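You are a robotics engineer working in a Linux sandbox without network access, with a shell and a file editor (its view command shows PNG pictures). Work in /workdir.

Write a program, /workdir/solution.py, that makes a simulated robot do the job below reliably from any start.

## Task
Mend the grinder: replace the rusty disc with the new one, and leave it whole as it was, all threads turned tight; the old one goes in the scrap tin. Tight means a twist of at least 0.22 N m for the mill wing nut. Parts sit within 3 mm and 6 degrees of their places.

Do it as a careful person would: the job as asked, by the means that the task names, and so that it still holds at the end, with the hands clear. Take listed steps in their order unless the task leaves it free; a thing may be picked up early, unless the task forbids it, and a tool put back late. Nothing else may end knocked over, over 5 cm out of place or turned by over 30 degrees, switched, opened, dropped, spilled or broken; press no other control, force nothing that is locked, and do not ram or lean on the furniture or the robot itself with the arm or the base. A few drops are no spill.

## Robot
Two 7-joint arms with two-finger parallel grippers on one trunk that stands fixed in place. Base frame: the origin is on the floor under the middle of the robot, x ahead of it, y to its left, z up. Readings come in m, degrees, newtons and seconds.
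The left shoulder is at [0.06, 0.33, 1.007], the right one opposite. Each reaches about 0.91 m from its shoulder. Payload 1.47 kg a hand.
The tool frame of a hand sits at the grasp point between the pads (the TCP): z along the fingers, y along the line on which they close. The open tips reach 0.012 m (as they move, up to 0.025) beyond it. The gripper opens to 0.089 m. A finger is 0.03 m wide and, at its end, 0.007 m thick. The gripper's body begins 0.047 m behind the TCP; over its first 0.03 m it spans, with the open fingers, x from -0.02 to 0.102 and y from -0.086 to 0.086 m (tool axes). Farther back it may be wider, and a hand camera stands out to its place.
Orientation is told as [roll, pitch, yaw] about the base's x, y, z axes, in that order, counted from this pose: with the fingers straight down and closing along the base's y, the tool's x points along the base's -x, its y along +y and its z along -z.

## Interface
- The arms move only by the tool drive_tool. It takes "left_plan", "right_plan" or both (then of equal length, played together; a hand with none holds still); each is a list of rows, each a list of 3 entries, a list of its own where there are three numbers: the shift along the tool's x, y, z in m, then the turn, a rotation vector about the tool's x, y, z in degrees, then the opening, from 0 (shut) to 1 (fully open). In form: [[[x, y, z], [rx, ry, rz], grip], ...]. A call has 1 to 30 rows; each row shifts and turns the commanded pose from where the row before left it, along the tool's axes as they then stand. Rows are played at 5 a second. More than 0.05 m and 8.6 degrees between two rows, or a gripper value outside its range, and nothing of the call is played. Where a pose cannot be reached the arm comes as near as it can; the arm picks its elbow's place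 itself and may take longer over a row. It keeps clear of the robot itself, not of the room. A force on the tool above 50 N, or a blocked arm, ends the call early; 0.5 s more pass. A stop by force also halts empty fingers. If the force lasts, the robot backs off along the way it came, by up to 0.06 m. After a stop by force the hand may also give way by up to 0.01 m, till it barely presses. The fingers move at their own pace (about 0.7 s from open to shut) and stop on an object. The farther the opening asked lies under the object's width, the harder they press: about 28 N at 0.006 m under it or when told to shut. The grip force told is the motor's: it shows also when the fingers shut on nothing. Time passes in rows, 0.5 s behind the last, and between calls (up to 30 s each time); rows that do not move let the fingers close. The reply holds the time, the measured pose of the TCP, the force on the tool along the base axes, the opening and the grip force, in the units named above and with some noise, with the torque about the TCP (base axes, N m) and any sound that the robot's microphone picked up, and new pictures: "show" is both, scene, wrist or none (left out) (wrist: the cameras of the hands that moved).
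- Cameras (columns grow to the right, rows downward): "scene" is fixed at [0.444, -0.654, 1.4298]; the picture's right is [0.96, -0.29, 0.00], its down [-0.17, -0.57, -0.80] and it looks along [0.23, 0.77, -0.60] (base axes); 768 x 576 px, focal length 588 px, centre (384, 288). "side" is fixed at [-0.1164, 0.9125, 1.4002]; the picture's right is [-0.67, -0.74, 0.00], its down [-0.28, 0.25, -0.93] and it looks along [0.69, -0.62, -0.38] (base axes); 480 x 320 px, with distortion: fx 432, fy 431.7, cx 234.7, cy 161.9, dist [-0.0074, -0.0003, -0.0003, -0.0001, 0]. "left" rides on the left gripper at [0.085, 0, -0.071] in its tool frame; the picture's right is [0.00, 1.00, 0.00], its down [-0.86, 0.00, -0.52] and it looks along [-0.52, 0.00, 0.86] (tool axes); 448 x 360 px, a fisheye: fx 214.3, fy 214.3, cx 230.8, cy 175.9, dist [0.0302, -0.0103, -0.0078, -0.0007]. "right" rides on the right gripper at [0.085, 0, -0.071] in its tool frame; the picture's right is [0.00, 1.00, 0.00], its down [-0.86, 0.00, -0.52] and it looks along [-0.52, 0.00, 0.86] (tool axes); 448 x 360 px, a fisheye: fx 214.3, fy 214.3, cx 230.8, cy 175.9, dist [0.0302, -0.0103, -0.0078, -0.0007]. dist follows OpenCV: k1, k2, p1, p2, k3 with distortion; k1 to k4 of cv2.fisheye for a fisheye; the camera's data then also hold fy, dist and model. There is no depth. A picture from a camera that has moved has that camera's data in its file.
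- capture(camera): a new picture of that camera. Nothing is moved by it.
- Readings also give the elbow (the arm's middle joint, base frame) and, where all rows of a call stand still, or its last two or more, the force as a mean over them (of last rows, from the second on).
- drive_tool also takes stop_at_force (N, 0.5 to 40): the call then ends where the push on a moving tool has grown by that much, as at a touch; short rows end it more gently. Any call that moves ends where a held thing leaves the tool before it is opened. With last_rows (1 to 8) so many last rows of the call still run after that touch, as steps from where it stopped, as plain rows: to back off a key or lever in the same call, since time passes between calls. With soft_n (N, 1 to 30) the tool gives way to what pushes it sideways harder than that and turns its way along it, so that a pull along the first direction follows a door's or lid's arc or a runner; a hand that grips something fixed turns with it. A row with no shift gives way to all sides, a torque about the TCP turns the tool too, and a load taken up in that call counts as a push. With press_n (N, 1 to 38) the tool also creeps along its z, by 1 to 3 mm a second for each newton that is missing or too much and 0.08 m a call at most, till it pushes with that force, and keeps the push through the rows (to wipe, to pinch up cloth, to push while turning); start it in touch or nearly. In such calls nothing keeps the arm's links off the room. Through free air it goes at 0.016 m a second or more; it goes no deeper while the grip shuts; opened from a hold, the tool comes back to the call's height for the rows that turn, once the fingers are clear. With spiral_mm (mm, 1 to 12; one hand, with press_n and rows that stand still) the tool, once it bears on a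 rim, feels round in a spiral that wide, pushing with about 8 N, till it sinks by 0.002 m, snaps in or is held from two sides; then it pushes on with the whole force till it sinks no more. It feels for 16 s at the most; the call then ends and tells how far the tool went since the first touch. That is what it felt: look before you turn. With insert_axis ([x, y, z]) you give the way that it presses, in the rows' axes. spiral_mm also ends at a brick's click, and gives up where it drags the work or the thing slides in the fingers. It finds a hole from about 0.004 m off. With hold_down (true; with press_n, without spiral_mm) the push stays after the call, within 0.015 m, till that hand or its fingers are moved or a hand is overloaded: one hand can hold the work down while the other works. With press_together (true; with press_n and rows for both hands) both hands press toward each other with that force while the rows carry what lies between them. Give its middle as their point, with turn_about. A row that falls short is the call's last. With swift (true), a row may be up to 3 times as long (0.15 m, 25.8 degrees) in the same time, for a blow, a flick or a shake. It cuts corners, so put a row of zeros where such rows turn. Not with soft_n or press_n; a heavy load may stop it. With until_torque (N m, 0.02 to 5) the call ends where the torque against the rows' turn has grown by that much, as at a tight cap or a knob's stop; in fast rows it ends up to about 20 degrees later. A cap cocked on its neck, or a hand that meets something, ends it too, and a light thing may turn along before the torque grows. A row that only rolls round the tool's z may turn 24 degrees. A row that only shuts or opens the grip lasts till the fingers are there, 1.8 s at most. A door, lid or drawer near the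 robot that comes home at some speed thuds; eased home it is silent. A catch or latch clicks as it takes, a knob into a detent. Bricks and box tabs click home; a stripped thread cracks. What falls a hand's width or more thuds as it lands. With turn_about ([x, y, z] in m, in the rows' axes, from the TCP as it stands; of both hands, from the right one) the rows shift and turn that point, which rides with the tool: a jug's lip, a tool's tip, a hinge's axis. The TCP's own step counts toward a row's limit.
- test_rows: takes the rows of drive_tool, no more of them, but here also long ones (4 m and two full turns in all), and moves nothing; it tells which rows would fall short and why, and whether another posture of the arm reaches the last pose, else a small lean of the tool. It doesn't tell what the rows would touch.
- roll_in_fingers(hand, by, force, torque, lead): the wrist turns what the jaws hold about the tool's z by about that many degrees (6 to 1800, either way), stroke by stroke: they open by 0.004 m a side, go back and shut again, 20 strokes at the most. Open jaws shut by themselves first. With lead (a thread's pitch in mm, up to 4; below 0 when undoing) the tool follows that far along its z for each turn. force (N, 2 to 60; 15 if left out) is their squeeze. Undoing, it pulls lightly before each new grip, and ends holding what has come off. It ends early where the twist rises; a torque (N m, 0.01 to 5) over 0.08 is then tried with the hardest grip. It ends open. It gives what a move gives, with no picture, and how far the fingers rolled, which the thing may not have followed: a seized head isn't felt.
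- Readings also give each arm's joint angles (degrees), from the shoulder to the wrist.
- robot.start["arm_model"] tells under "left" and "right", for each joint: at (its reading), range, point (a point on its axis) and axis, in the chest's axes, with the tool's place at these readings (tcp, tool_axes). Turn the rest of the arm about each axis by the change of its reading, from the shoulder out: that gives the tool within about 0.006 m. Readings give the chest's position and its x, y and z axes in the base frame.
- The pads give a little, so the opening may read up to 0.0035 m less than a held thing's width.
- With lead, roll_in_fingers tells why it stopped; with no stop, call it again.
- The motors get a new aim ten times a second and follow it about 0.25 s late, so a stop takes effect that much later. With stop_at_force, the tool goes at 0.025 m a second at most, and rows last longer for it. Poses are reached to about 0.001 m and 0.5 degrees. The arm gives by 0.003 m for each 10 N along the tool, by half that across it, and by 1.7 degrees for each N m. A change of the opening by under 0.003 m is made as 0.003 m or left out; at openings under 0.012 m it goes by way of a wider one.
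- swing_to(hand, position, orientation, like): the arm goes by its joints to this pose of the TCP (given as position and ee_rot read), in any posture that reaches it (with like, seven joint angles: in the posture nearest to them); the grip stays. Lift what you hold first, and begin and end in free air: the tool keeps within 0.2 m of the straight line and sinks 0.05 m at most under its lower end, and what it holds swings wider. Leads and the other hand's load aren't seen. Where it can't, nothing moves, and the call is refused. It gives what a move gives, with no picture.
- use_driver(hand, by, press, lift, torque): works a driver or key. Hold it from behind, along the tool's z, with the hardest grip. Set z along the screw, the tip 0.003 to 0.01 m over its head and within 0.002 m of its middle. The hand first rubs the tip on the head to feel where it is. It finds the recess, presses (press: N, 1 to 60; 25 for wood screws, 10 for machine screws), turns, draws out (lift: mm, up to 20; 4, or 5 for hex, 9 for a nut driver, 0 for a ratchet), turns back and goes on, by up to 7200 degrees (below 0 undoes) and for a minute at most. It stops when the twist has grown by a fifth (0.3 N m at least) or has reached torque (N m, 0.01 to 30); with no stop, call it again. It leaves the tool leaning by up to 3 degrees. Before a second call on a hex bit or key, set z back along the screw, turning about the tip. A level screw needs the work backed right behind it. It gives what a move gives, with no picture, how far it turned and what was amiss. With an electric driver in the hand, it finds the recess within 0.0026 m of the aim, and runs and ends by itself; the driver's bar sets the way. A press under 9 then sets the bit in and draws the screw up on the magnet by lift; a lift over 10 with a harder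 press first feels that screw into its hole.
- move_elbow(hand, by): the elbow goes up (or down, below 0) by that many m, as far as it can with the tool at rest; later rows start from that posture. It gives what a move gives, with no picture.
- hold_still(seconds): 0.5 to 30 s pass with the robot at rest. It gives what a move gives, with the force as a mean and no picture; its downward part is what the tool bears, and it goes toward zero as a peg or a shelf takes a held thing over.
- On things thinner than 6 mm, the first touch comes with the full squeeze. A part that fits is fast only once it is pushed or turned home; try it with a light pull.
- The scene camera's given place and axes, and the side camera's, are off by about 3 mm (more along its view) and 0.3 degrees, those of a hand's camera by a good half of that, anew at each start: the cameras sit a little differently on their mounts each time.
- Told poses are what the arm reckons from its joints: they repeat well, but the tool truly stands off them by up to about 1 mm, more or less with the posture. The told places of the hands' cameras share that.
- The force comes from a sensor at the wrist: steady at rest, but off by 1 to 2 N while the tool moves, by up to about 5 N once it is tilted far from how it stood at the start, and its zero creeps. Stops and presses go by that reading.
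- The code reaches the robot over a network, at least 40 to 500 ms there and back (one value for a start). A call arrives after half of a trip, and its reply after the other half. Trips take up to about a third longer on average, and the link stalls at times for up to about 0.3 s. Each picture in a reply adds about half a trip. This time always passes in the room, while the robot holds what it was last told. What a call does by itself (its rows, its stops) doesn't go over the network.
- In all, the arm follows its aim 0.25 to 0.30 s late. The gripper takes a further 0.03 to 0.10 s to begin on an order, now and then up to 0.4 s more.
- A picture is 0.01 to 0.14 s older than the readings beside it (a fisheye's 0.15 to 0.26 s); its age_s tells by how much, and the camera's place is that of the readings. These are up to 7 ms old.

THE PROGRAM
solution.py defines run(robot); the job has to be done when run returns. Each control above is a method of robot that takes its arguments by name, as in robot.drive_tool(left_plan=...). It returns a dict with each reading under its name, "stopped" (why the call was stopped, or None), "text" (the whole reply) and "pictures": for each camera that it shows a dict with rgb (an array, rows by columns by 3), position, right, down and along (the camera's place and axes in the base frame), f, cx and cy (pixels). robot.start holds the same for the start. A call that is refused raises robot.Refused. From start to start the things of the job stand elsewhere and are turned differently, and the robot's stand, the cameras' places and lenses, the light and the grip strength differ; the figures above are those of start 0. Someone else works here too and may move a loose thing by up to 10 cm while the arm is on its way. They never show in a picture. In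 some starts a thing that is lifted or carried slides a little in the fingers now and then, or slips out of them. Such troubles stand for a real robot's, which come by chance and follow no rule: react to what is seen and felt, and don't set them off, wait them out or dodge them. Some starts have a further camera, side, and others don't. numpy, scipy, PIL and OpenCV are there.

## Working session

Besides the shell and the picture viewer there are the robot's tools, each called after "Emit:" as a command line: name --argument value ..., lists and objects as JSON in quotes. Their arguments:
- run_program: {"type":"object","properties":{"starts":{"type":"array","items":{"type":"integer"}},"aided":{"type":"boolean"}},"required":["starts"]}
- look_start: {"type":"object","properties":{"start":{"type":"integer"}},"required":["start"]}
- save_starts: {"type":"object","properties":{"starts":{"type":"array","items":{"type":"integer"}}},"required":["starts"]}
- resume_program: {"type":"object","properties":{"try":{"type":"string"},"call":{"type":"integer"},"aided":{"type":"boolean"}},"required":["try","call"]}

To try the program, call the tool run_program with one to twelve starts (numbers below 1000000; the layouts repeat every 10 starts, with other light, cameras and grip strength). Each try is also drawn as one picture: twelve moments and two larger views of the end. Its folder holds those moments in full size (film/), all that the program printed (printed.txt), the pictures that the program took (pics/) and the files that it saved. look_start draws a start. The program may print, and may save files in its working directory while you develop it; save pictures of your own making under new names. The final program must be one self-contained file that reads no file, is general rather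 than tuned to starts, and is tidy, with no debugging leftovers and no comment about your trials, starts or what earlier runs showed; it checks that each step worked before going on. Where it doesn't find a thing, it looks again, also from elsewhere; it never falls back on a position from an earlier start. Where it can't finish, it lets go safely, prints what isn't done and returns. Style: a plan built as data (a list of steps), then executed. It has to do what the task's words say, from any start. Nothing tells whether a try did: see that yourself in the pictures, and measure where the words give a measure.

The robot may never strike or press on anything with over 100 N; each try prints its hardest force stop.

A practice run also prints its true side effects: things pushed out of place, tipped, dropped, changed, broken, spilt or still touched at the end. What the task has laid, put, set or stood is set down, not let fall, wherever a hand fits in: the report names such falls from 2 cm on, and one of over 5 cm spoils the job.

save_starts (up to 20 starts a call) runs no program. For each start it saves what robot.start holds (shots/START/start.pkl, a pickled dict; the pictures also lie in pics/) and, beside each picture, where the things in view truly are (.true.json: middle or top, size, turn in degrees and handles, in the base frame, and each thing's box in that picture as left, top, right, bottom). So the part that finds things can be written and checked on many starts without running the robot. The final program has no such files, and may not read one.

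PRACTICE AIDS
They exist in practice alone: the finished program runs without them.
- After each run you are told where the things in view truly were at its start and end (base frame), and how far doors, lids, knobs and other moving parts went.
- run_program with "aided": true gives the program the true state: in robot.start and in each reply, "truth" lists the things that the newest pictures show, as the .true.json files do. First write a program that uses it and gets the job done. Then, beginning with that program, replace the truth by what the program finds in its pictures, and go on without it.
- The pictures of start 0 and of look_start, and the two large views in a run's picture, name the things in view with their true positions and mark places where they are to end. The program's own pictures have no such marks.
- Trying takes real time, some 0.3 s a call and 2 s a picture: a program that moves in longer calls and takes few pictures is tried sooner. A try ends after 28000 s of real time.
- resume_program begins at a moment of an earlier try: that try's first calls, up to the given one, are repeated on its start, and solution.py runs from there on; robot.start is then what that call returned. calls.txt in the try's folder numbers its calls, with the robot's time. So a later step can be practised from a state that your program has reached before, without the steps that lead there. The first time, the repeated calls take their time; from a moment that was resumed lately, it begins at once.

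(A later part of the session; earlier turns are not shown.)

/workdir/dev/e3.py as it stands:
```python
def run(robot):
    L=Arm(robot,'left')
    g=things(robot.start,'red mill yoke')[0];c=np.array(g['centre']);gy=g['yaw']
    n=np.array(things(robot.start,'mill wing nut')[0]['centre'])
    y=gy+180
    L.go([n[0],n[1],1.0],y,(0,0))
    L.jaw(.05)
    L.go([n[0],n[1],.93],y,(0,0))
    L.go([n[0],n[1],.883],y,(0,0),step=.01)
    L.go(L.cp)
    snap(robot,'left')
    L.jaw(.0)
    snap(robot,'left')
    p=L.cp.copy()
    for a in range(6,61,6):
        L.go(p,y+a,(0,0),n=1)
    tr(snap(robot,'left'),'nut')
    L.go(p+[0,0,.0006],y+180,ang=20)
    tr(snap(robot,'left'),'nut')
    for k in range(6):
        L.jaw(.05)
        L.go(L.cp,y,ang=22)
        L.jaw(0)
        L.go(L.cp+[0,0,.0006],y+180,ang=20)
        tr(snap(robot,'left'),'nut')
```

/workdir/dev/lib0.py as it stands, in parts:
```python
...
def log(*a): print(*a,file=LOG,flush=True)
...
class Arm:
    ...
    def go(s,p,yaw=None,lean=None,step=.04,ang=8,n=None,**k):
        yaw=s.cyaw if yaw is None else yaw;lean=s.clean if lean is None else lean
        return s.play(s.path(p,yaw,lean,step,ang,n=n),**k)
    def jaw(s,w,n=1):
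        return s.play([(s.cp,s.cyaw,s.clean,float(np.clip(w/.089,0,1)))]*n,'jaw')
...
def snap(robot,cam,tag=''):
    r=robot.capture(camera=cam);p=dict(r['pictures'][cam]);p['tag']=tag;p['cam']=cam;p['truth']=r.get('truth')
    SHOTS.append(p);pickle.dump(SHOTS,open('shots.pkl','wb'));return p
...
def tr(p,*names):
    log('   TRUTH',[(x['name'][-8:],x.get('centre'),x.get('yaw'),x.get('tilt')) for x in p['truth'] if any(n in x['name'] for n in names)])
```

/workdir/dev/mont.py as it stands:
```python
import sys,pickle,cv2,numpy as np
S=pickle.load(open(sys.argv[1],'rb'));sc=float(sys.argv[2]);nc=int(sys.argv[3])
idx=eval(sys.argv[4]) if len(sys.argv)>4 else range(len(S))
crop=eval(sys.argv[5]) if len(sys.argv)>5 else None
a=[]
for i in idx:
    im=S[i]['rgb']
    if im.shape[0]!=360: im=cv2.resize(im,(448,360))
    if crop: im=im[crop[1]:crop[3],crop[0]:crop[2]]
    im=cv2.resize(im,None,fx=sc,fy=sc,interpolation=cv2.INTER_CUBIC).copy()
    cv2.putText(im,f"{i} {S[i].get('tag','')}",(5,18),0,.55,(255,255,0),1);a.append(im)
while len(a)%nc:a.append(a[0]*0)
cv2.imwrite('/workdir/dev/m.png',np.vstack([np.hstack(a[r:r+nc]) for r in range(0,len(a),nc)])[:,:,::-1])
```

```bash
cd /workdir; R=$(ls -d runs/* | tail -1); wc -l $R/log.txt $R/calls.txt; grep -E "stroke|PULL|TRUTH|real" $R/log.txt | sed 's/ p \[/ [/; s/wing nut//g' | cut -c1-150 | head -75
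```

```text
   83 runs/005_start0/log.txt
   74 runs/005_start0/calls.txt
  157 total
stroke [0.6661 0.3197 0.884 ] y 324.3 e [-0.4  0.4  0.4] 0.3 [-0.1  0.2] F [-2.1  2.9  0.1] T [ 0.02 -0.03 -0.03] w 0.0161 28.1 t 12.5  
stroke [0.666  0.3202 0.8848] y 309.5 e [-0.5  0.9  0.6] 0.5 [0.  0.3] F [-2.6  3.4  0.2] T [ 0.01  0.02 -0.02] w 0.0168 27.8 t 18.5  
stroke [0.6656 0.32   0.8858] y 309.5 e [-0.9  0.7  0.9] 0.5 [0.1 0.1] F [-2.3  3.6  0. ] T [ 0.01  0.03 -0.03] w 0.0168 27.7 t 24.5  
stroke [0.6658 0.3198 0.8857] y 309.2 e [-0.7  0.5  0.2] 0.2 [0. 0.] F [-1.9  3.6  0.1] T [ 0.03  0.03 -0.04] w 0.0168 27.9 t 30.9  
stroke [0.6657 0.3199 0.8863] y 309.3 e [-0.8  0.6  0.2] 0.3 [-0.1  0.2] F [-1.8  3.3  0. ] T [ 0.09 -0.01 -0.03] w 0.0168 28.4 t 36.7  
stroke [0.6655 0.3201 0.8873] y 309.4 e [-1.   0.8  0.5] 0.4 [-0.2  0.1] F [-1.3  3.6  0.2] T [ 0.05  0.02 -0.03] w 0.0168 27.5 t 42.6  
stroke [0.6657 0.3201 0.8885] y 309.2 e [-0.8  0.8  1.1] 0.2 [-0.3  0.2] F [-1.9  3.5  0.1] T [ 0.05  0.01 -0.03] w 0.0168 28.2 t 48.4  
PULL 6 [0. 0. 0.]
   TRUTH [('', [0.666, 0.319, 0.872], 123.0, 0), ('', [0.749, 0.217, 0.867], -51.0, 0)]
stroke [0.6657 0.3201 0.8873] y 309.5 e [-0.8  0.8 -0.7] 0.5 [-0.2  0.1] F [-1.8  3.8  0.2] T [ 0.04  0.   -0.03] w 0.0168 28.1 t 57.8  
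PULL 7 [ 0.     -0.0001  0.    ]
stroke [0.6657 0.3202 0.8899] y 309.5 e [-0.8  0.9  1.3] 0.5 [-0.3  0.2] F [-1.9  3.7  0.2] T [ 0.04  0.   -0.03] w 0.0168 27.9 t 66.8  
PULL 8 [ 0.     -0.0001  0.    ]
   TRUTH [('', [0.666, 0.319, 0.873], 123.0, 0), ('', [0.749, 0.217, 0.867], -51.0, 0)]
stroke [0.6655 0.3202 0.8879] y 309.5 e [-1.   0.9 -1.3] 0.5 [-0.3  0.3] F [-2.   3.7  0.2] T [ 0.04  0.02 -0.03] w 0.0168 28.1 t 76.8  
PULL 9 [0. 0. 0.]
stroke [0.6658 0.3195 0.8913] y 309.5 e [-0.7  0.2  1.4] 0.5 [-0.  -0.1] F [-3.4  0.8 -0.1] T [ 0.02  0.05 -0.04] w 0.0168 27.8 t 85.7  
PULL 10 [0. 0. 0.]
   TRUTH [('', [0.666, 0.319, 0.874], 124.0, 0), ('', [0.749, 0.217, 0.867], -51.0, 0)]
stroke [0.6657 0.3203 0.889 ] y 309.3 e [-0.8  1.  -1.5] 0.3 [-0.2  0.1] F [-1.6  3.8  0.3] T [ 0.06  0.04 -0.02] w 0.0168 28.1 t 95.0  
PULL 11 [0.0001 0.0001 0.    ]
stroke [0.666  0.3194 0.8937] y 309.4 e [-0.5  0.1  2.6] 0.4 [0.  0.1] F [-0.3  0.2  0. ] T [ 0.01 -0.01  0.  ] w 0.0168 27.7 t 104.5  
PULL 12 [0.0004 0.     0.0026]
   TRUTH [('', [0.667, 0.319, 0.879], 125.0, 0), ('', [0.749, 0.217, 0.867], -51.0, 0)]
   TRUTH [('', [0.667, 0.319, 0.886], 125.0, 0), ('', [0.749, 0.217, 0.867], -51.0, 0)]
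   TRUTH [('', [0.667, 0.319, 0.916], 125.0, 0), ('', [0.749, 0.217, 0.867], -51.0, 0)]
   TRUTH [('', [0.62, 0.4, 0.741], -4.0, 0), ('', [0.749, 0.217, 0.867], -51.0, 0)]
stroke [0.7489 0.2172 0.884 ] y 324.2 e [-0.6  0.5  0.4] 0.2 [-0.3 -0. ] F [-5.   1.2  0.6] T [ 0.   -0.04 -0.03] w 0.0161 27.5 t 134.4  
stroke [0.7486 0.2173 0.8849] y 309.5 e [-0.9  0.6  0.7] 0.5 [-0.3  0.2] F [-3.   2.5  0.1] T [ 0.03  0.01 -0.02] w 0.0168 28.1 t 140.9  
stroke [0.7487 0.2173 0.8858] y 309.3 e [-0.8  0.6  0.9] 0.3 [-0.1  0. ] F [-2.3  1.4  0.9] T [ 0.07  0.12 -0.04] w 0.0168 27.8 t 147.5  
stroke [0.7487 0.2174 0.8856] y 309.3 e [-0.8  0.7  0.1] 0.3 [-0.1  0.1] F [-2.3  2.   0.6] T [ 0.02  0.14 -0.03] w 0.0168 27.5 t 153.6  
stroke [0.7488 0.2173 0.8863] y 309.4 e [-0.7  0.6  0.2] 0.4 [-0.1 -0.1] F [-2.4  1.4  1.3] T [ 0.06  0.11 -0.03] w 0.0168 28.1 t 159.5  
stroke [0.749  0.2174 0.8873] y 309.3 e [-0.5  0.7  0.5] 0.3 [-0.3  0.3] F [-3.4  2.8  1. ] T [ 0.09  0.05 -0.03] w 0.0168 27.6 t 165.2  
stroke [0.7493 0.2173 0.888 ] y 309.0 e [-0.2  0.6  0.6] 0.0 [-0.2 -0. ] F [-4.1  1.3  0.6] T [ 0.05  0.   -0.03] w 0.0168 28.0 t 171.4  
stroke [0.7491 0.2173 0.8888] y 309.3 e [-0.4  0.6  0.8] 0.3 [-0.3  0.2] F [-3.5  2.7  0.7] T [ 0.04  0.02 -0.02] w 0.0168 27.5 t 177.6  
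stroke [0.749  0.2174 0.8889] y 309.2 e [-0.5  0.7  0.3] 0.2 [-0.2  0.1] F [-3.   2.9  0.7] T [ 0.05  0.01 -0.03] w 0.0168 27.9 t 183.8  
stroke [0.749  0.2173 0.8893] y 309.1 e [-0.5  0.6  0. ] 0.1 [-0.1  0.1] F [-1.4  2.8  0.5] T [ 0.03  0.2  -0.03] w 0.0168 28.1 t 190.1  
stroke [0.7493 0.2172 0.8908] y 309.3 e [-0.2  0.5  0.9] 0.3 [-0.1 -0.1] F [-2.   1.7  0.8] T [ 0.04  0.14 -0.02] w 0.0168 28.1 t 195.9  
stroke [0.7493 0.2172 0.8906] y 309.3 e [-0.2  0.5  0.1] 0.3 [-0.1  0. ] F [-3.4  1.9  0.8] T [ 0.07  0.02 -0.03] w 0.0168 27.9 t 201.7  
stroke [0.7495 0.2169 0.8911] y 308.8 e [-0.   0.2 -0. ] -0.2 [-0.1  0.2] F [-0.3  0.2  0. ] T [0.01 0.02 0.01] w 0.0168 27.8 t 208.1  
stroke [0.7495 0.2166 0.8919] y 309.1 e [-0.  -0.1  0.1] 0.1 [-0.1  0.1] F [0.  0.1 0.4] T [0.01 0.   0.01] w 0.0168 27.8 t 214.0  
stroke [0.7496 0.2165 0.893 ] y 309.0 e [ 0.1 -0.2  0.6] 0.0 [0.1 0.1] F [0.3 0.  0.1] T [0.02 0.05 0.  ] w 0.0168 28.0 t 219.9  
PULL 14 [ 0.     -0.0001  0.0037]
   TRUTH [('', [0.62, 0.4, 0.741], -4.0, 0), ('', [0.75, 0.216, 0.88], 126.0, 0)]
   TRUTH [('', [0.62, 0.4, 0.741], -4.0, 0), ('', [0.75, 0.216, 0.886], 126.0, 0)]
   TRUTH [('', [0.62, 0.4, 0.741], -4.0, 0), ('', [0.75, 0.216, 0.916], 126.0, 0)]
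   TRUTH [('', [0.62, 0.4, 0.741], -4.0, 0), ('', [0.681, 0.42, 0.741], -3.0, 0)]
real 566.0029835700989
```

```bash
cd /workdir; cat > dev/e5.py <<'E'
import time
def views(robot,L,c,tag,y,z=.915):
    for yaw,lean in [(y,(0,0)),(y+90,(0,0))]:
        L.go([c[0],c[1],z],yaw,lean,ang=20 if np.allclose(L.clean,lean) and np.allclose(L.cp,[c[0],c[1],z]) else 8);snap(robot,'left',tag)
def run(robot):
    t0=time.time()
    L=Arm(robot,'left')
    c=np.array([.7082,.2678,0]);gy=-51;y=gy+180
    L.jaw(.06)
    views(robot,L,c,'nuts off',y,.92)
    L.go([c[0],c[1],.92],y,ang=20)
    L.go([c[0],c[1],.873],step=.015);snap(robot,'left','pre yoke')
    L.jaw(0);snap(robot,'left','yoke held')
    L.go([c[0],c[1],.90],step=.003,stop_at_force=8)
    L.go([c[0],c[1],.93]);tr(snap(robot,'left','yoke up'),'yoke')
    L.go([.68,.50,.93],180)
    L.go([.68,.50,.765])
    L.go([.68,.50,.745],step=.002,stop_at_force=2)
    L.jaw(.06);L.go([.68,.50,.80]);tr(snap(robot,'left','yoke laid'),'yoke')
    L.go([.68,.50,.93])
    views(robot,L,c,'yoke off',y,.905)
    L.go([c[0],c[1],.905],y+90)
    L.go([c[0],c[1],.857],step=.015);snap(robot,'left','pre cup')
    L.jaw(0);snap(robot,'left','cup held')
    L.go([c[0],c[1],.885],step=.003,stop_at_force=8)
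    L.go([c[0],c[1],.93]);tr(snap(robot,'left','cup up'),'cup')
    L.go([.62,.34,.93],180)
    L.go([.60,.34,.765])
    L.go([.60,.34,.745],step=.002,stop_at_force=2)
    L.jaw(.06);L.go([.60,.34,.80]);tr(snap(robot,'left','cup laid'),'cup')
    L.go([.60,.34,.93])
    views(robot,L,c,'cup off',y,.905)
    L.go([c[0],c[1],.87]);snap(robot,'left','cup off')
    log('real',time.time()-t0)
E
cat dev/lib0.py dev/e5.py > solution.py
```

```text
(no output)
```

Emit:
resume_program --try "005_start0" --call 74 --aided true

```text
start 0: the program ran to its end; ended at 308 s after 45 calls; force stops 0; side effects: none; picture: runs/006_start0/film.png
truly, at the start (base frame, m): spare corn grinder middle [0.694, 0.257, 0.801], turned -51.0 degrees; fixed grinding ring middle [0.708, 0.268, 0.804], turned -51.0 degrees; new disc middle [0.628, 0.059, 0.74], turned 76.0 degrees; brass thrust cup middle [0.708, 0.268, 0.838], turned -51.0 degrees; red mill yoke middle [0.708, 0.268, 0.865], turned -51.0 degrees; mill wing nut middle [0.667, 0.319, 0.867], turned -51.0 degrees; mill wing nut middle [0.749, 0.216, 0.867], turned -51.0 degrees; rusty disc middle [0.708, 0.268, 0.819], turned -51.0 degrees; scrap tin top [0.72, -0.203, 0.734], turned -92.0 degrees
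truly, at the end (base frame, m): spare corn grinder middle [0.695, 0.257, 0.801], turned -51.0 degrees; fixed grinding ring middle [0.708, 0.268, 0.804], turned -51.0 degrees; new disc middle [0.628, 0.058, 0.74], turned 76.0 degrees; brass thrust cup middle [0.601, 0.34, 0.738], turned -90.0 degrees; red mill yoke middle [0.681, 0.5, 0.747], turned 0.0 degrees; mill wing nut middle [0.62, 0.4, 0.741], turned -4.0 degrees; mill wing nut middle [0.681, 0.42, 0.741], turned -3.0 degrees; rusty disc middle [0.708, 0.268, 0.819], turned -51.0 degrees; scrap tin top [0.72, -0.203, 0.734], turned -92.0 degrees; mill board middle [0.712, 0.143, 0.725], turned -92.0 degrees; corn mill leaflet middle [1.068, 0.173, 0.853], turned -89.0 degrees
```

```bash
cd /workdir; R=$(ls -d runs/* | tail -1); wc -l $R/log.txt $R/calls.txt; grep -E "stopped|jaw|TRUTH|real" $R/log.txt | sed 's/ p \[/ [/; s/wing nut//g' | cut -c1-160;  python3 dev/mont.py $R/shots.pkl 1.6 4 "range(len(S))" "(100,70,350,300)"
```

```text
  35 runs/006_start0/log.txt
 119 runs/006_start0/calls.txt
 154 total
jaw [0.68   0.4195 0.93  ] y 180.1 e [ 0.3 -0.1  0.1] 0.0 [0. 0.] F [ 0.2 -0.2  0.1] T [0.03 0.03 0.01] w 0.0598 0.0 t 240.9  
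jaw [0.7088 0.2682 0.873 ] y 128.8 e [0.6 0.4 0. ] -0.2 [0.  0.1] F [ 0.3 -0.1  0.1] T [ 0.01 -0.01  0.02] w 0.0241 27.7 t 252.5  
   TRUTH [('ill yoke', [0.708, 0.268, 0.921], -51.0, 0)]
go [0.681  0.5    0.7547] y 179.7 e [1. 0. 0.] -0.3 [0.  0.1] F [-0.1 -0.4  0. ] T [0.04 0.04 0.  ] w 0.0241 27.5 t 266.5 stopped in row 8 (left hand): the forc
jaw [0.681  0.5    0.7548] y 179.7 e [1.  0.  0.1] -0.3 [0.  0.1] F [ 0.1 -0.1  0.2] T [0.02 0.02 0.  ] w 0.0595 0.0 t 268.0  
   TRUTH [('ill yoke', [0.681, 0.5, 0.747], 0.0, 0)]
jaw [0.7079 0.268  0.8572] y 219.0 e [-0.3  0.2  0.2] 0.0 [ 0.1 -0.1] F [ 0.2 -0.3  0. ] T [0.03 0.02 0.01] w 0.0259 28.1 t 282.4  
   TRUTH [('rust cup', [0.708, 0.267, 0.911], -51.0, 0)]
go [0.6003 0.3401 0.757 ] y 179.8 e [0.3 0.1 0. ] -0.2 [0. 0.] F [ 0.1 -0.2  0.2] T [0.06 0.03 0.  ] w 0.0259 27.8 t 294.1 stopped in row 7 (left hand): the for
jaw [0.6002 0.3401 0.757 ] y 179.8 e [0.2 0.1 0. ] -0.2 [0. 0.] F [ 0.2 -0.2  0. ] T [0.04 0.03 0.01] w 0.0598 0.1 t 295.7  
   TRUTH [('rust cup', [0.601, 0.34, 0.738], -90.0, 0)]
real 98.74571061134338
```

View /workdir/dev/m.png

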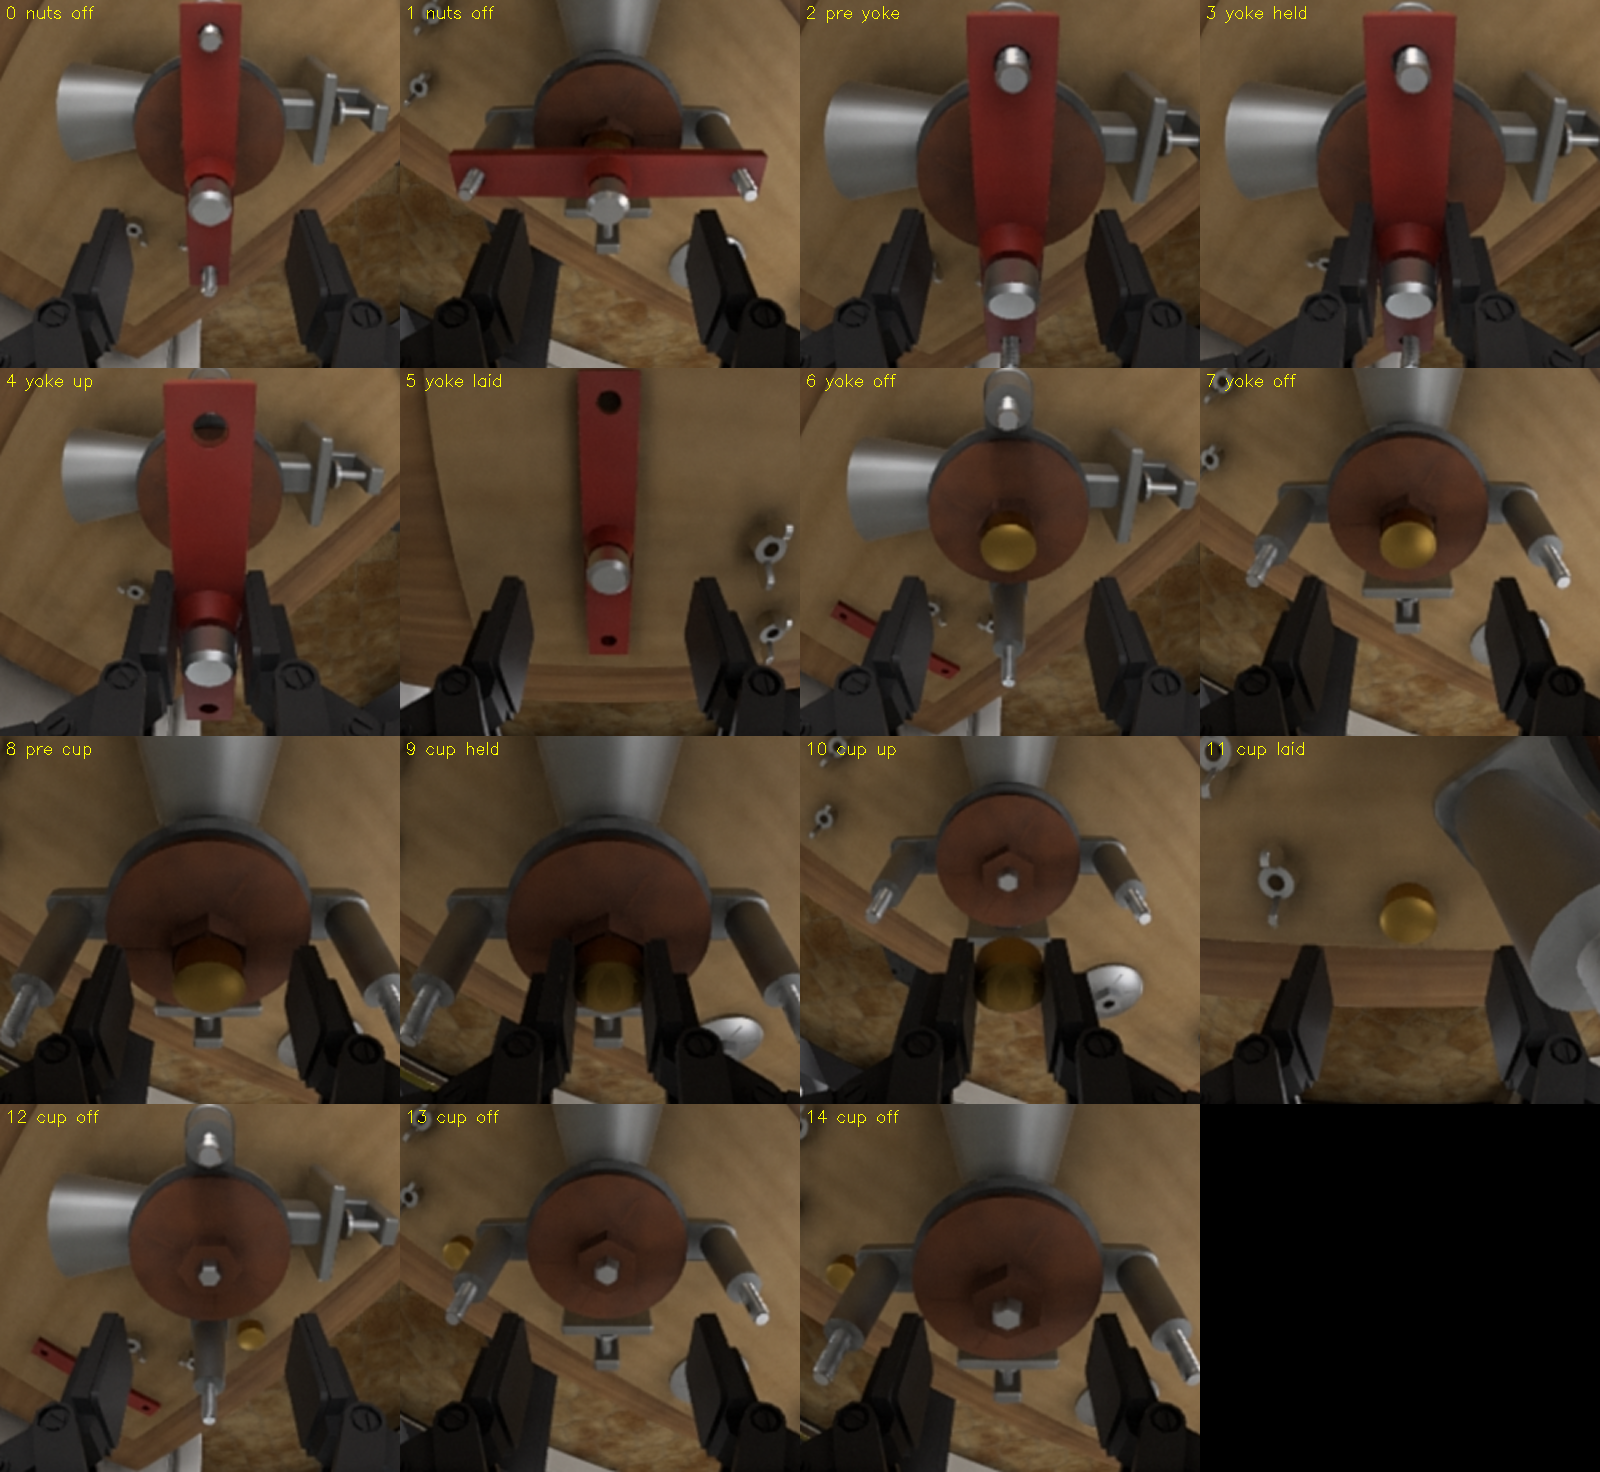

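```bash
cd /workdir; cat > dev/cam.py <<'E'
import numpy as np,cv2,pickle
def project(pic,P):
    d=np.asarray(P,float)-pic['position']
    x,y,z=d@pic['right'],d@pic['down'],d@pic['along']
    k=pic.get('dist');fy=pic.get('fy',pic['f'])
    if pic.get('model')=='fisheye':
        r=np.hypot(x,y)+1e-12;t=np.arctan2(r,z);t2=t*t
        s=t*(1+t2*(k[0]+t2*(k[1]+t2*(k[2]+t2*k[3]))))/r
        u,v=x*s,y*s
    else:
        u,v=x/z,y/z
        if k is not None:
            r2=u*u+v*v;s=1+r2*(k[0]+r2*(k[1]+r2*k[4]))
            u,v=u*s+2*k[2]*u*v+k[3]*(r2+2*u*u),v*s+k[2]*(r2+2*v*v)+2*k[3]*u*v
    return np.stack([pic['cx']+pic['f']*u,pic['cy']+fy*v],-1)
def rect(pic,c,z,half,res,yaw=0,halfy=None):
    a=np.arange(-half,half+res/2,res);b=a if halfy is None else np.arange(-halfy,halfy+res/2,res)
    X,Y=np.meshgrid(a,-b);cs,sn=np.cos(np.radians(yaw)),np.sin(np.radians(yaw))
    P=np.stack([c[0]+cs*X-sn*Y,c[1]+sn*X+cs*Y,X*0+z],-1)
    uv=project(pic,P).astype(np.float32)
    return cv2.remap(pic['rgb'],uv[...,0],uv[...,1],cv2.INTER_CUBIC)
def grid(im,res,step=.005):
    im=im.copy();h,w=im.shape[:2];n=step/res
    for i in range(-40,41):
        for j in range(-40,41):
            x,y=int(round(w//2+i*n)),int(round(h//2+j*n))
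            if 0<=x<w and 0<=y<h: cv2.circle(im,(x,y),2 if i==j==0 else 1,(0,255,0),-1)
    return im
def tile(a,nc,f='/workdir/dev/m.png'):
    a=list(a)
    while len(a)%nc:a.append(a[0]*0)
    cv2.imwrite(f,np.vstack([np.hstack(a[r:r+nc]) for r in range(0,len(a),nc)])[:,:,::-1])
def gam(im,g=.7): return (255*(im/255.)**g).astype(np.uint8)
E
cat > dev/v1.py <<'E'
from cam import *
S=pickle.load(open('/workdir/runs/006_start0/shots.pkl','rb'))
S2=pickle.load(open('/workdir/runs/002_start0/shots.pkl','rb'))
c=np.array([.7082,.2678]);u=np.array([np.cos(np.radians(-51)),np.sin(np.radians(-51))])
r=.00012;h=.0225
L=[(S[12],c,.840),(S[13],c,.840),(S[14],c,.840),(S[14],c,.830),(S[6],c+.066*u,.872),(S[6],c+.066*u,.848),(S[4],c+.066*u,.856+.057),(S[0],c,.882),(S2[7],(.628,.059),.751),(S2[6],(.628,.059),.751),(S2[4],c-.066*u,.868),(S2[5],c-.066*u,.868)]
tile([grid(gam(rect(p,cc,z,h,r,-51)),r) for p,cc,z in L],4)
E
cd dev; python3 v1.py
```

```text
(no output)
```

View /workdir/dev/m.png

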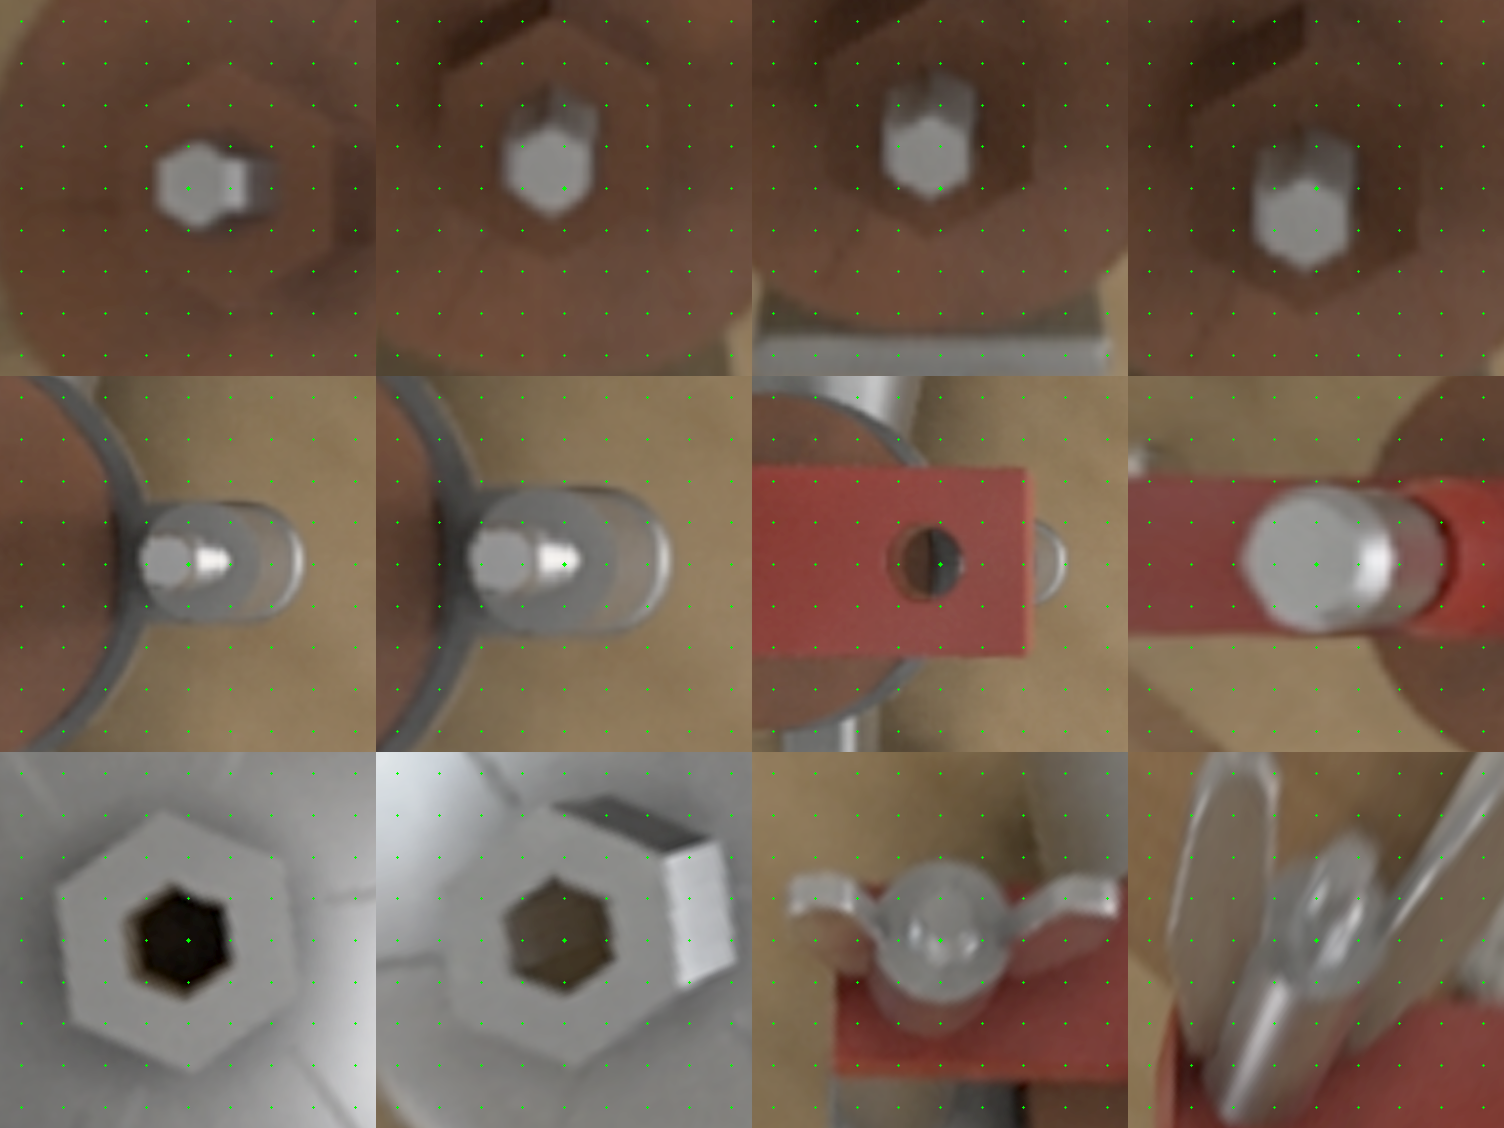

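```bash
cd /workdir; cat > dev/e6.py <<'E'
import time
def probe(robot,L,c,y,zhi,zlo,offs,tag,f=4):
    for dx,dy,da in offs:
        p=np.array([c[0]+dx/1000,c[1]+dy/1000,zhi])
        L.go(p,y+da,step=.01)
        L.go([p[0],p[1],zlo],step=.004,stop_at_force=f)
        log('PROBE',tag,dx,dy,da,'z',L.p[2],'xy',np.round((L.p[:2]-c[:2])*1000,1),round(L.yaw-y,1),L.F,L.T)
        if (dx,dy,da)!=offs[-1]: L.go([p[0],p[1],zhi],step=.006)
def run(robot):
    t0=time.time()
    L=Arm(robot,'left')
    c=np.array([.7082,.2678,0]);gy=-51;y=gy+180
    L.jaw(.05)
    L.go([c[0],c[1],.846],y+90,(0,0),step=.012)
    L.jaw(0);snap(robot,'left','old held')
    L.go([c[0],c[1],.885],step=.005,stop_at_force=9)
    L.go([c[0],c[1],.93]);tr(snap(robot,'left','old up'),'disc')
    L.go([.78,.44,.93],180,(0,0))
    L.go([.745,.40,.93]);L.go([.75,.42,.78]);L.go([.75,.42,.755],step=.003,stop_at_force=2)
    L.jaw(.05);L.go([.75,.42,.80]);tr(snap(robot,'left','old laid'),'disc');L.go([.75,.42,.93])
    L.go([c[0],c[1],.905],y+90);snap(robot,'left','bare')
    L.go([c[0],c[1],.905],y,ang=22);snap(robot,'left','bare')
    d=np.array([.628,.0585])
    L.go([*d,.92],166);L.go([*d,.80]);snap(robot,'left','new');L.go([*d,.767],step=.015);L.jaw(0);snap(robot,'left','new held')
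    L.go([*d,.93]);L.go([c[0],c[1],.93],219);L.go([c[0],c[1],.89]);tr(snap(robot,'left','new over'),'disc')
    probe(robot,L,c,219,.884,.84,[(0,0,0),(1.5,0,0),(2.5,0,0),(0,0,5),(0,0,10),(0,0,20),(0,0,0)],'disc')
    L.jaw(.05);L.go([c[0],c[1],.905]);tr(snap(robot,'left','new on'),'disc','yoke','ring')
    k=np.array([.6005,.3401])
    L.go([*k,.93],180);L.go([*k,.79]);L.go([*k,.757],step=.015);L.jaw(0);L.go([*k,.93]);L.go([c[0],c[1],.93],219);L.go([c[0],c[1],.876]);snap(robot,'left','cup over')
    probe(robot,L,c,219,.875,.85,[(0,0,0),(1.5,0,0),(3,0,0),(0,0,25),(0,0,0)],'cup')
    L.jaw(.05);L.go([c[0],c[1],.905]);tr(snap(robot,'left','cup on'),'cup','ring')
    k=np.array([.6807,.50])
    L.go([c[0],c[1],.93]);L.go([*k,.93],180);L.go([*k,.79]);L.go([*k,.756],step=.015);L.jaw(0);L.go([*k,.93]);L.go([c[0],c[1],.93],y);L.go([c[0],c[1],.905]);snap(robot,'left','yoke over')
    probe(robot,L,c,y,.902,.868,[(0,0,0),(1,0,0),(2,0,0),(0,0,1.5),(0,0,0)],'yoke')
    L.jaw(.05);L.go([c[0],c[1],.92]);tr(snap(robot,'left','yoke on'),'yoke','ring')
    u=np.array([np.cos(np.radians(gy)),np.sin(np.radians(gy)),0]);n=c-.066*u
    k=np.array([.6203,.40])
    L.go([*k,.93],176);L.go([*k,.79]);snap(robot,'left','nut');L.go([*k,.757],step=.015);L.jaw(0);L.go([*k,.93]);L.go([n[0],n[1],.93],y+180);L.go([n[0],n[1],.905]);snap(robot,'left','nut over')
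    probe(robot,L,n,y+180,.903,.885,[(0,0,0),(.8,0,0),(1.6,0,0),(2.5,0,0),(0,0,0)],'nut',3)
    tr(snap(robot,'left','nut on'),'nut','ring')
    log('real',time.time()-t0)
E
cat dev/lib0.py dev/e6.py > solution.py
```

```text
(no output)
```

Emit:
resume_program --try "006_start0" --call 119 --aided true

```text
start 0: the program ran to its end; ended at 495 s after 123 calls; force stops 1, the hardest at 50 N; side effects: mill body is still touched; mill nut0 is still touched; picture: runs/007_start0/film.png
truly, at the start (base frame, m): spare corn grinder middle [0.694, 0.257, 0.801], turned -51.0 degrees; fixed grinding ring middle [0.708, 0.268, 0.804], turned -51.0 degrees; new disc middle [0.628, 0.059, 0.74], turned 76.0 degrees; brass thrust cup middle [0.708, 0.268, 0.838], turned -51.0 degrees; red mill yoke middle [0.708, 0.268, 0.865], turned -51.0 degrees; mill wing nut middle [0.667, 0.319, 0.867], turned -51.0 degrees; mill wing nut middle [0.749, 0.216, 0.867], turned -51.0 degrees; rusty disc middle [0.708, 0.268, 0.819], turned -51.0 degrees; scrap tin top [0.72, -0.203, 0.734], turned -92.0 degrees
truly, at the end (base frame, m): spare corn grinder middle [0.703, 0.256, 0.801], turned -58.0 degrees; fixed grinding ring middle [0.718, 0.265, 0.804], turned -58.0 degrees; new disc middle [0.709, 0.262, 0.841], turned 132.0 degrees; brass thrust cup middle [0.643, 0.274, 0.738], turned 101.0 degrees; red mill yoke middle [0.652, 0.27, 0.783], turned -69.0 degrees; mill wing nut middle [0.671, 0.311, 0.883], turned 130.0 degrees; mill wing nut middle [0.681, 0.42, 0.741], turned -3.0 degrees; rusty disc middle [0.742, 0.38, 0.74], turned -85.0 degrees; scrap tin top [0.72, -0.203, 0.734], turned -92.0 degrees; mill board middle [0.712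, 0.143, 0.725], turned -92.0 degrees; corn mill leaflet middle [1.068, 0.173, 0.853], turned -89.0 degrees
```

```bash
cd /workdir; R=$(ls -d runs/* | tail -1); wc -l $R/log.txt $R/calls.txt; grep -E "PROBE|TRUTH|real" $R/log.txt | sed 's/ p \[/ [/; s/wing nut//g' | cut -c1-200;  python3 dev/mont.py $R/shots.pkl 1.6 4 "range(len(S))" "(100,70,350,300)"
```

```text
  137 runs/007_start0/log.txt
  242 runs/007_start0/calls.txt
  379 total
   TRUTH [('new disc', [0.628, 0.058, 0.74], 76.0, 0), ('sty disc', [0.708, 0.268, 0.903], -51.0, 0)]
   TRUTH [('new disc', [0.628, 0.058, 0.74], 76.0, 0), ('sty disc', [0.742, 0.38, 0.74], -85.0, 0)]
   TRUTH [('new disc', [0.708, 0.265, 0.862], 129.0, 2), ('sty disc', [0.742, 0.38, 0.74], -85.0, 0)]
PROBE disc 0 0 0 z 0.8733 xy [-1.  -1.9] -0.0 [ 0.  -0.3 -1.8] [0.04 0.   0.02]
PROBE disc 1.5 0 0 z 0.8732 xy [ 0.7 -2.1] -0.0 [-0.2 -0.1 -1.4] [0.04 0.02 0.01]
PROBE disc 2.5 0 0 z 0.873 xy [ 1.6 -2.1] -0.0 [ 0.2 -0.2 -1.8] [0.04 0.04 0.01]
PROBE disc 0 0 5 z 0.8731 xy [-0.9 -2.3] 4.8 [-0.3 -0.1 -1.6] [0.01 0.   0.01]
PROBE disc 0 0 10 z 0.8728 xy [-0.8 -2.1] 9.7 [ 0.2 -0.2 -1.6] [0.05 0.07 0.02]
PROBE disc 0 0 20 z 0.8729 xy [-0.9 -2. ] 19.7 [-0.3 -0.2 -1.8] [0.04 0.01 0.01]
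PROBE disc 0 0 0 z 0.8729 xy [-1.3 -1.7] -0.1 [-0.1 -0.3 -1.6] [0.04 0.02 0.  ]
   TRUTH [('ing ring', [0.718, 0.265, 0.804], -58.0, 0), ('new disc', [0.709, 0.259, 0.842], 133.0, 33), ('ill yoke', [0.681, 0.5, 0.747], 0.0, 0), ('sty disc', [0.742, 0.38, 0.74], -85.0, 0)]
PROBE cup 0 0 0 z 0.8812 xy [-0.3 -1.5] -0.5 [ 0.7 -0.4  0.9] [ 0.05 -0.01  0.01]
PROBE cup 1.5 0 0 z 0.8812 xy [ 0.9 -2.5] -0.2 [-0.5 -0.6  1. ] [0.03 0.01 0.  ]
PROBE cup 3 0 0 z 0.881 xy [ 2.  -1.7] -0.3 [-0.5 -0.6  1. ] [ 0.02  0.02 -0.01]
PROBE cup 0 0 25 z 0.8806 xy [ 0.3 -3.4] 24.8 [ 0.2 -0.3  0.2] [0.06 0.01 0.01]
PROBE cup 0 0 0 z 0.8805 xy [ 0.9 -3.6] -0.2 [ 0.2 -0.2  0. ] [0.05 0.   0.01]
   TRUTH [('ing ring', [0.718, 0.265, 0.804], -58.0, 0), ('rust cup', [0.643, 0.274, 0.738], 101.0, 180)]
PROBE yoke 0 0 0 z 0.8979 xy [ 0.9 -3.9] -0.2 [-0.2 -0.1 -0.3] [-0.05 -0.06  0.  ]
PROBE yoke 1 0 0 z 0.8982 xy [ 1.2 -3.9] -0.2 [ 0.  -0.1 -1.6] [0.02 0.   0.  ]
PROBE yoke 2 0 0 z 0.898 xy [ 2.7 -4.2] -0.2 [ 0.1 -0.3  0. ] [0.06 0.02 0.02]
PROBE yoke 0 0 1.5 z 0.8975 xy [-0.1 -4.5] 1.0 [ 0.1 -0.4 -1.1] [ 0.   -0.04  0.01]
PROBE yoke 0 0 0 z 0.8973 xy [-0.2 -4.6] -0.3 [-0.2 -0.2 -1.5] [ 0.02 -0.03  0.  ]
   TRUTH [('ing ring', [0.718, 0.265, 0.804], -58.0, 0), ('ill yoke', [0.652, 0.27, 0.783], -69.0, 28)]
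PROBE nut 0 0 0 z 0.8971 xy [ 1.2 -4.3] -0.6 [-0.3 -0.4  0.4] [ 0.07 -0.01  0.01]
PROBE nut 0.8 0 0 z 0.8972 xy [ 1.6 -4.4] -0.6 [-0.1 -0.4  0.3] [0.06 0.02 0.02]
PROBE nut 1.6 0 0 z 0.8971 xy [ 2.2 -4.3] -0.6 [ 0.1 -0.5  0.6] [ 0.05 -0.03  0.02]
PROBE nut 2.5 0 0 z 0.897 xy [ 3.9 -4.4] -0.6 [ 0.2 -0.3  0.4] [0.05 0.   0.02]
PROBE nut 0 0 0 z 0.8968 xy [ 0.5 -4.4] -0.6 [-0.2 -0.5  0.3] [ 0.06 -0.02  0.02]
   TRUTH [('ing ring', [0.718, 0.265, 0.804], -58.0, 0), ('', [0.671, 0.311, 0.883], 130.0, 6), ('', [0.681, 0.42, 0.741], -3.0, 0)]
real 369.55446004867554
```

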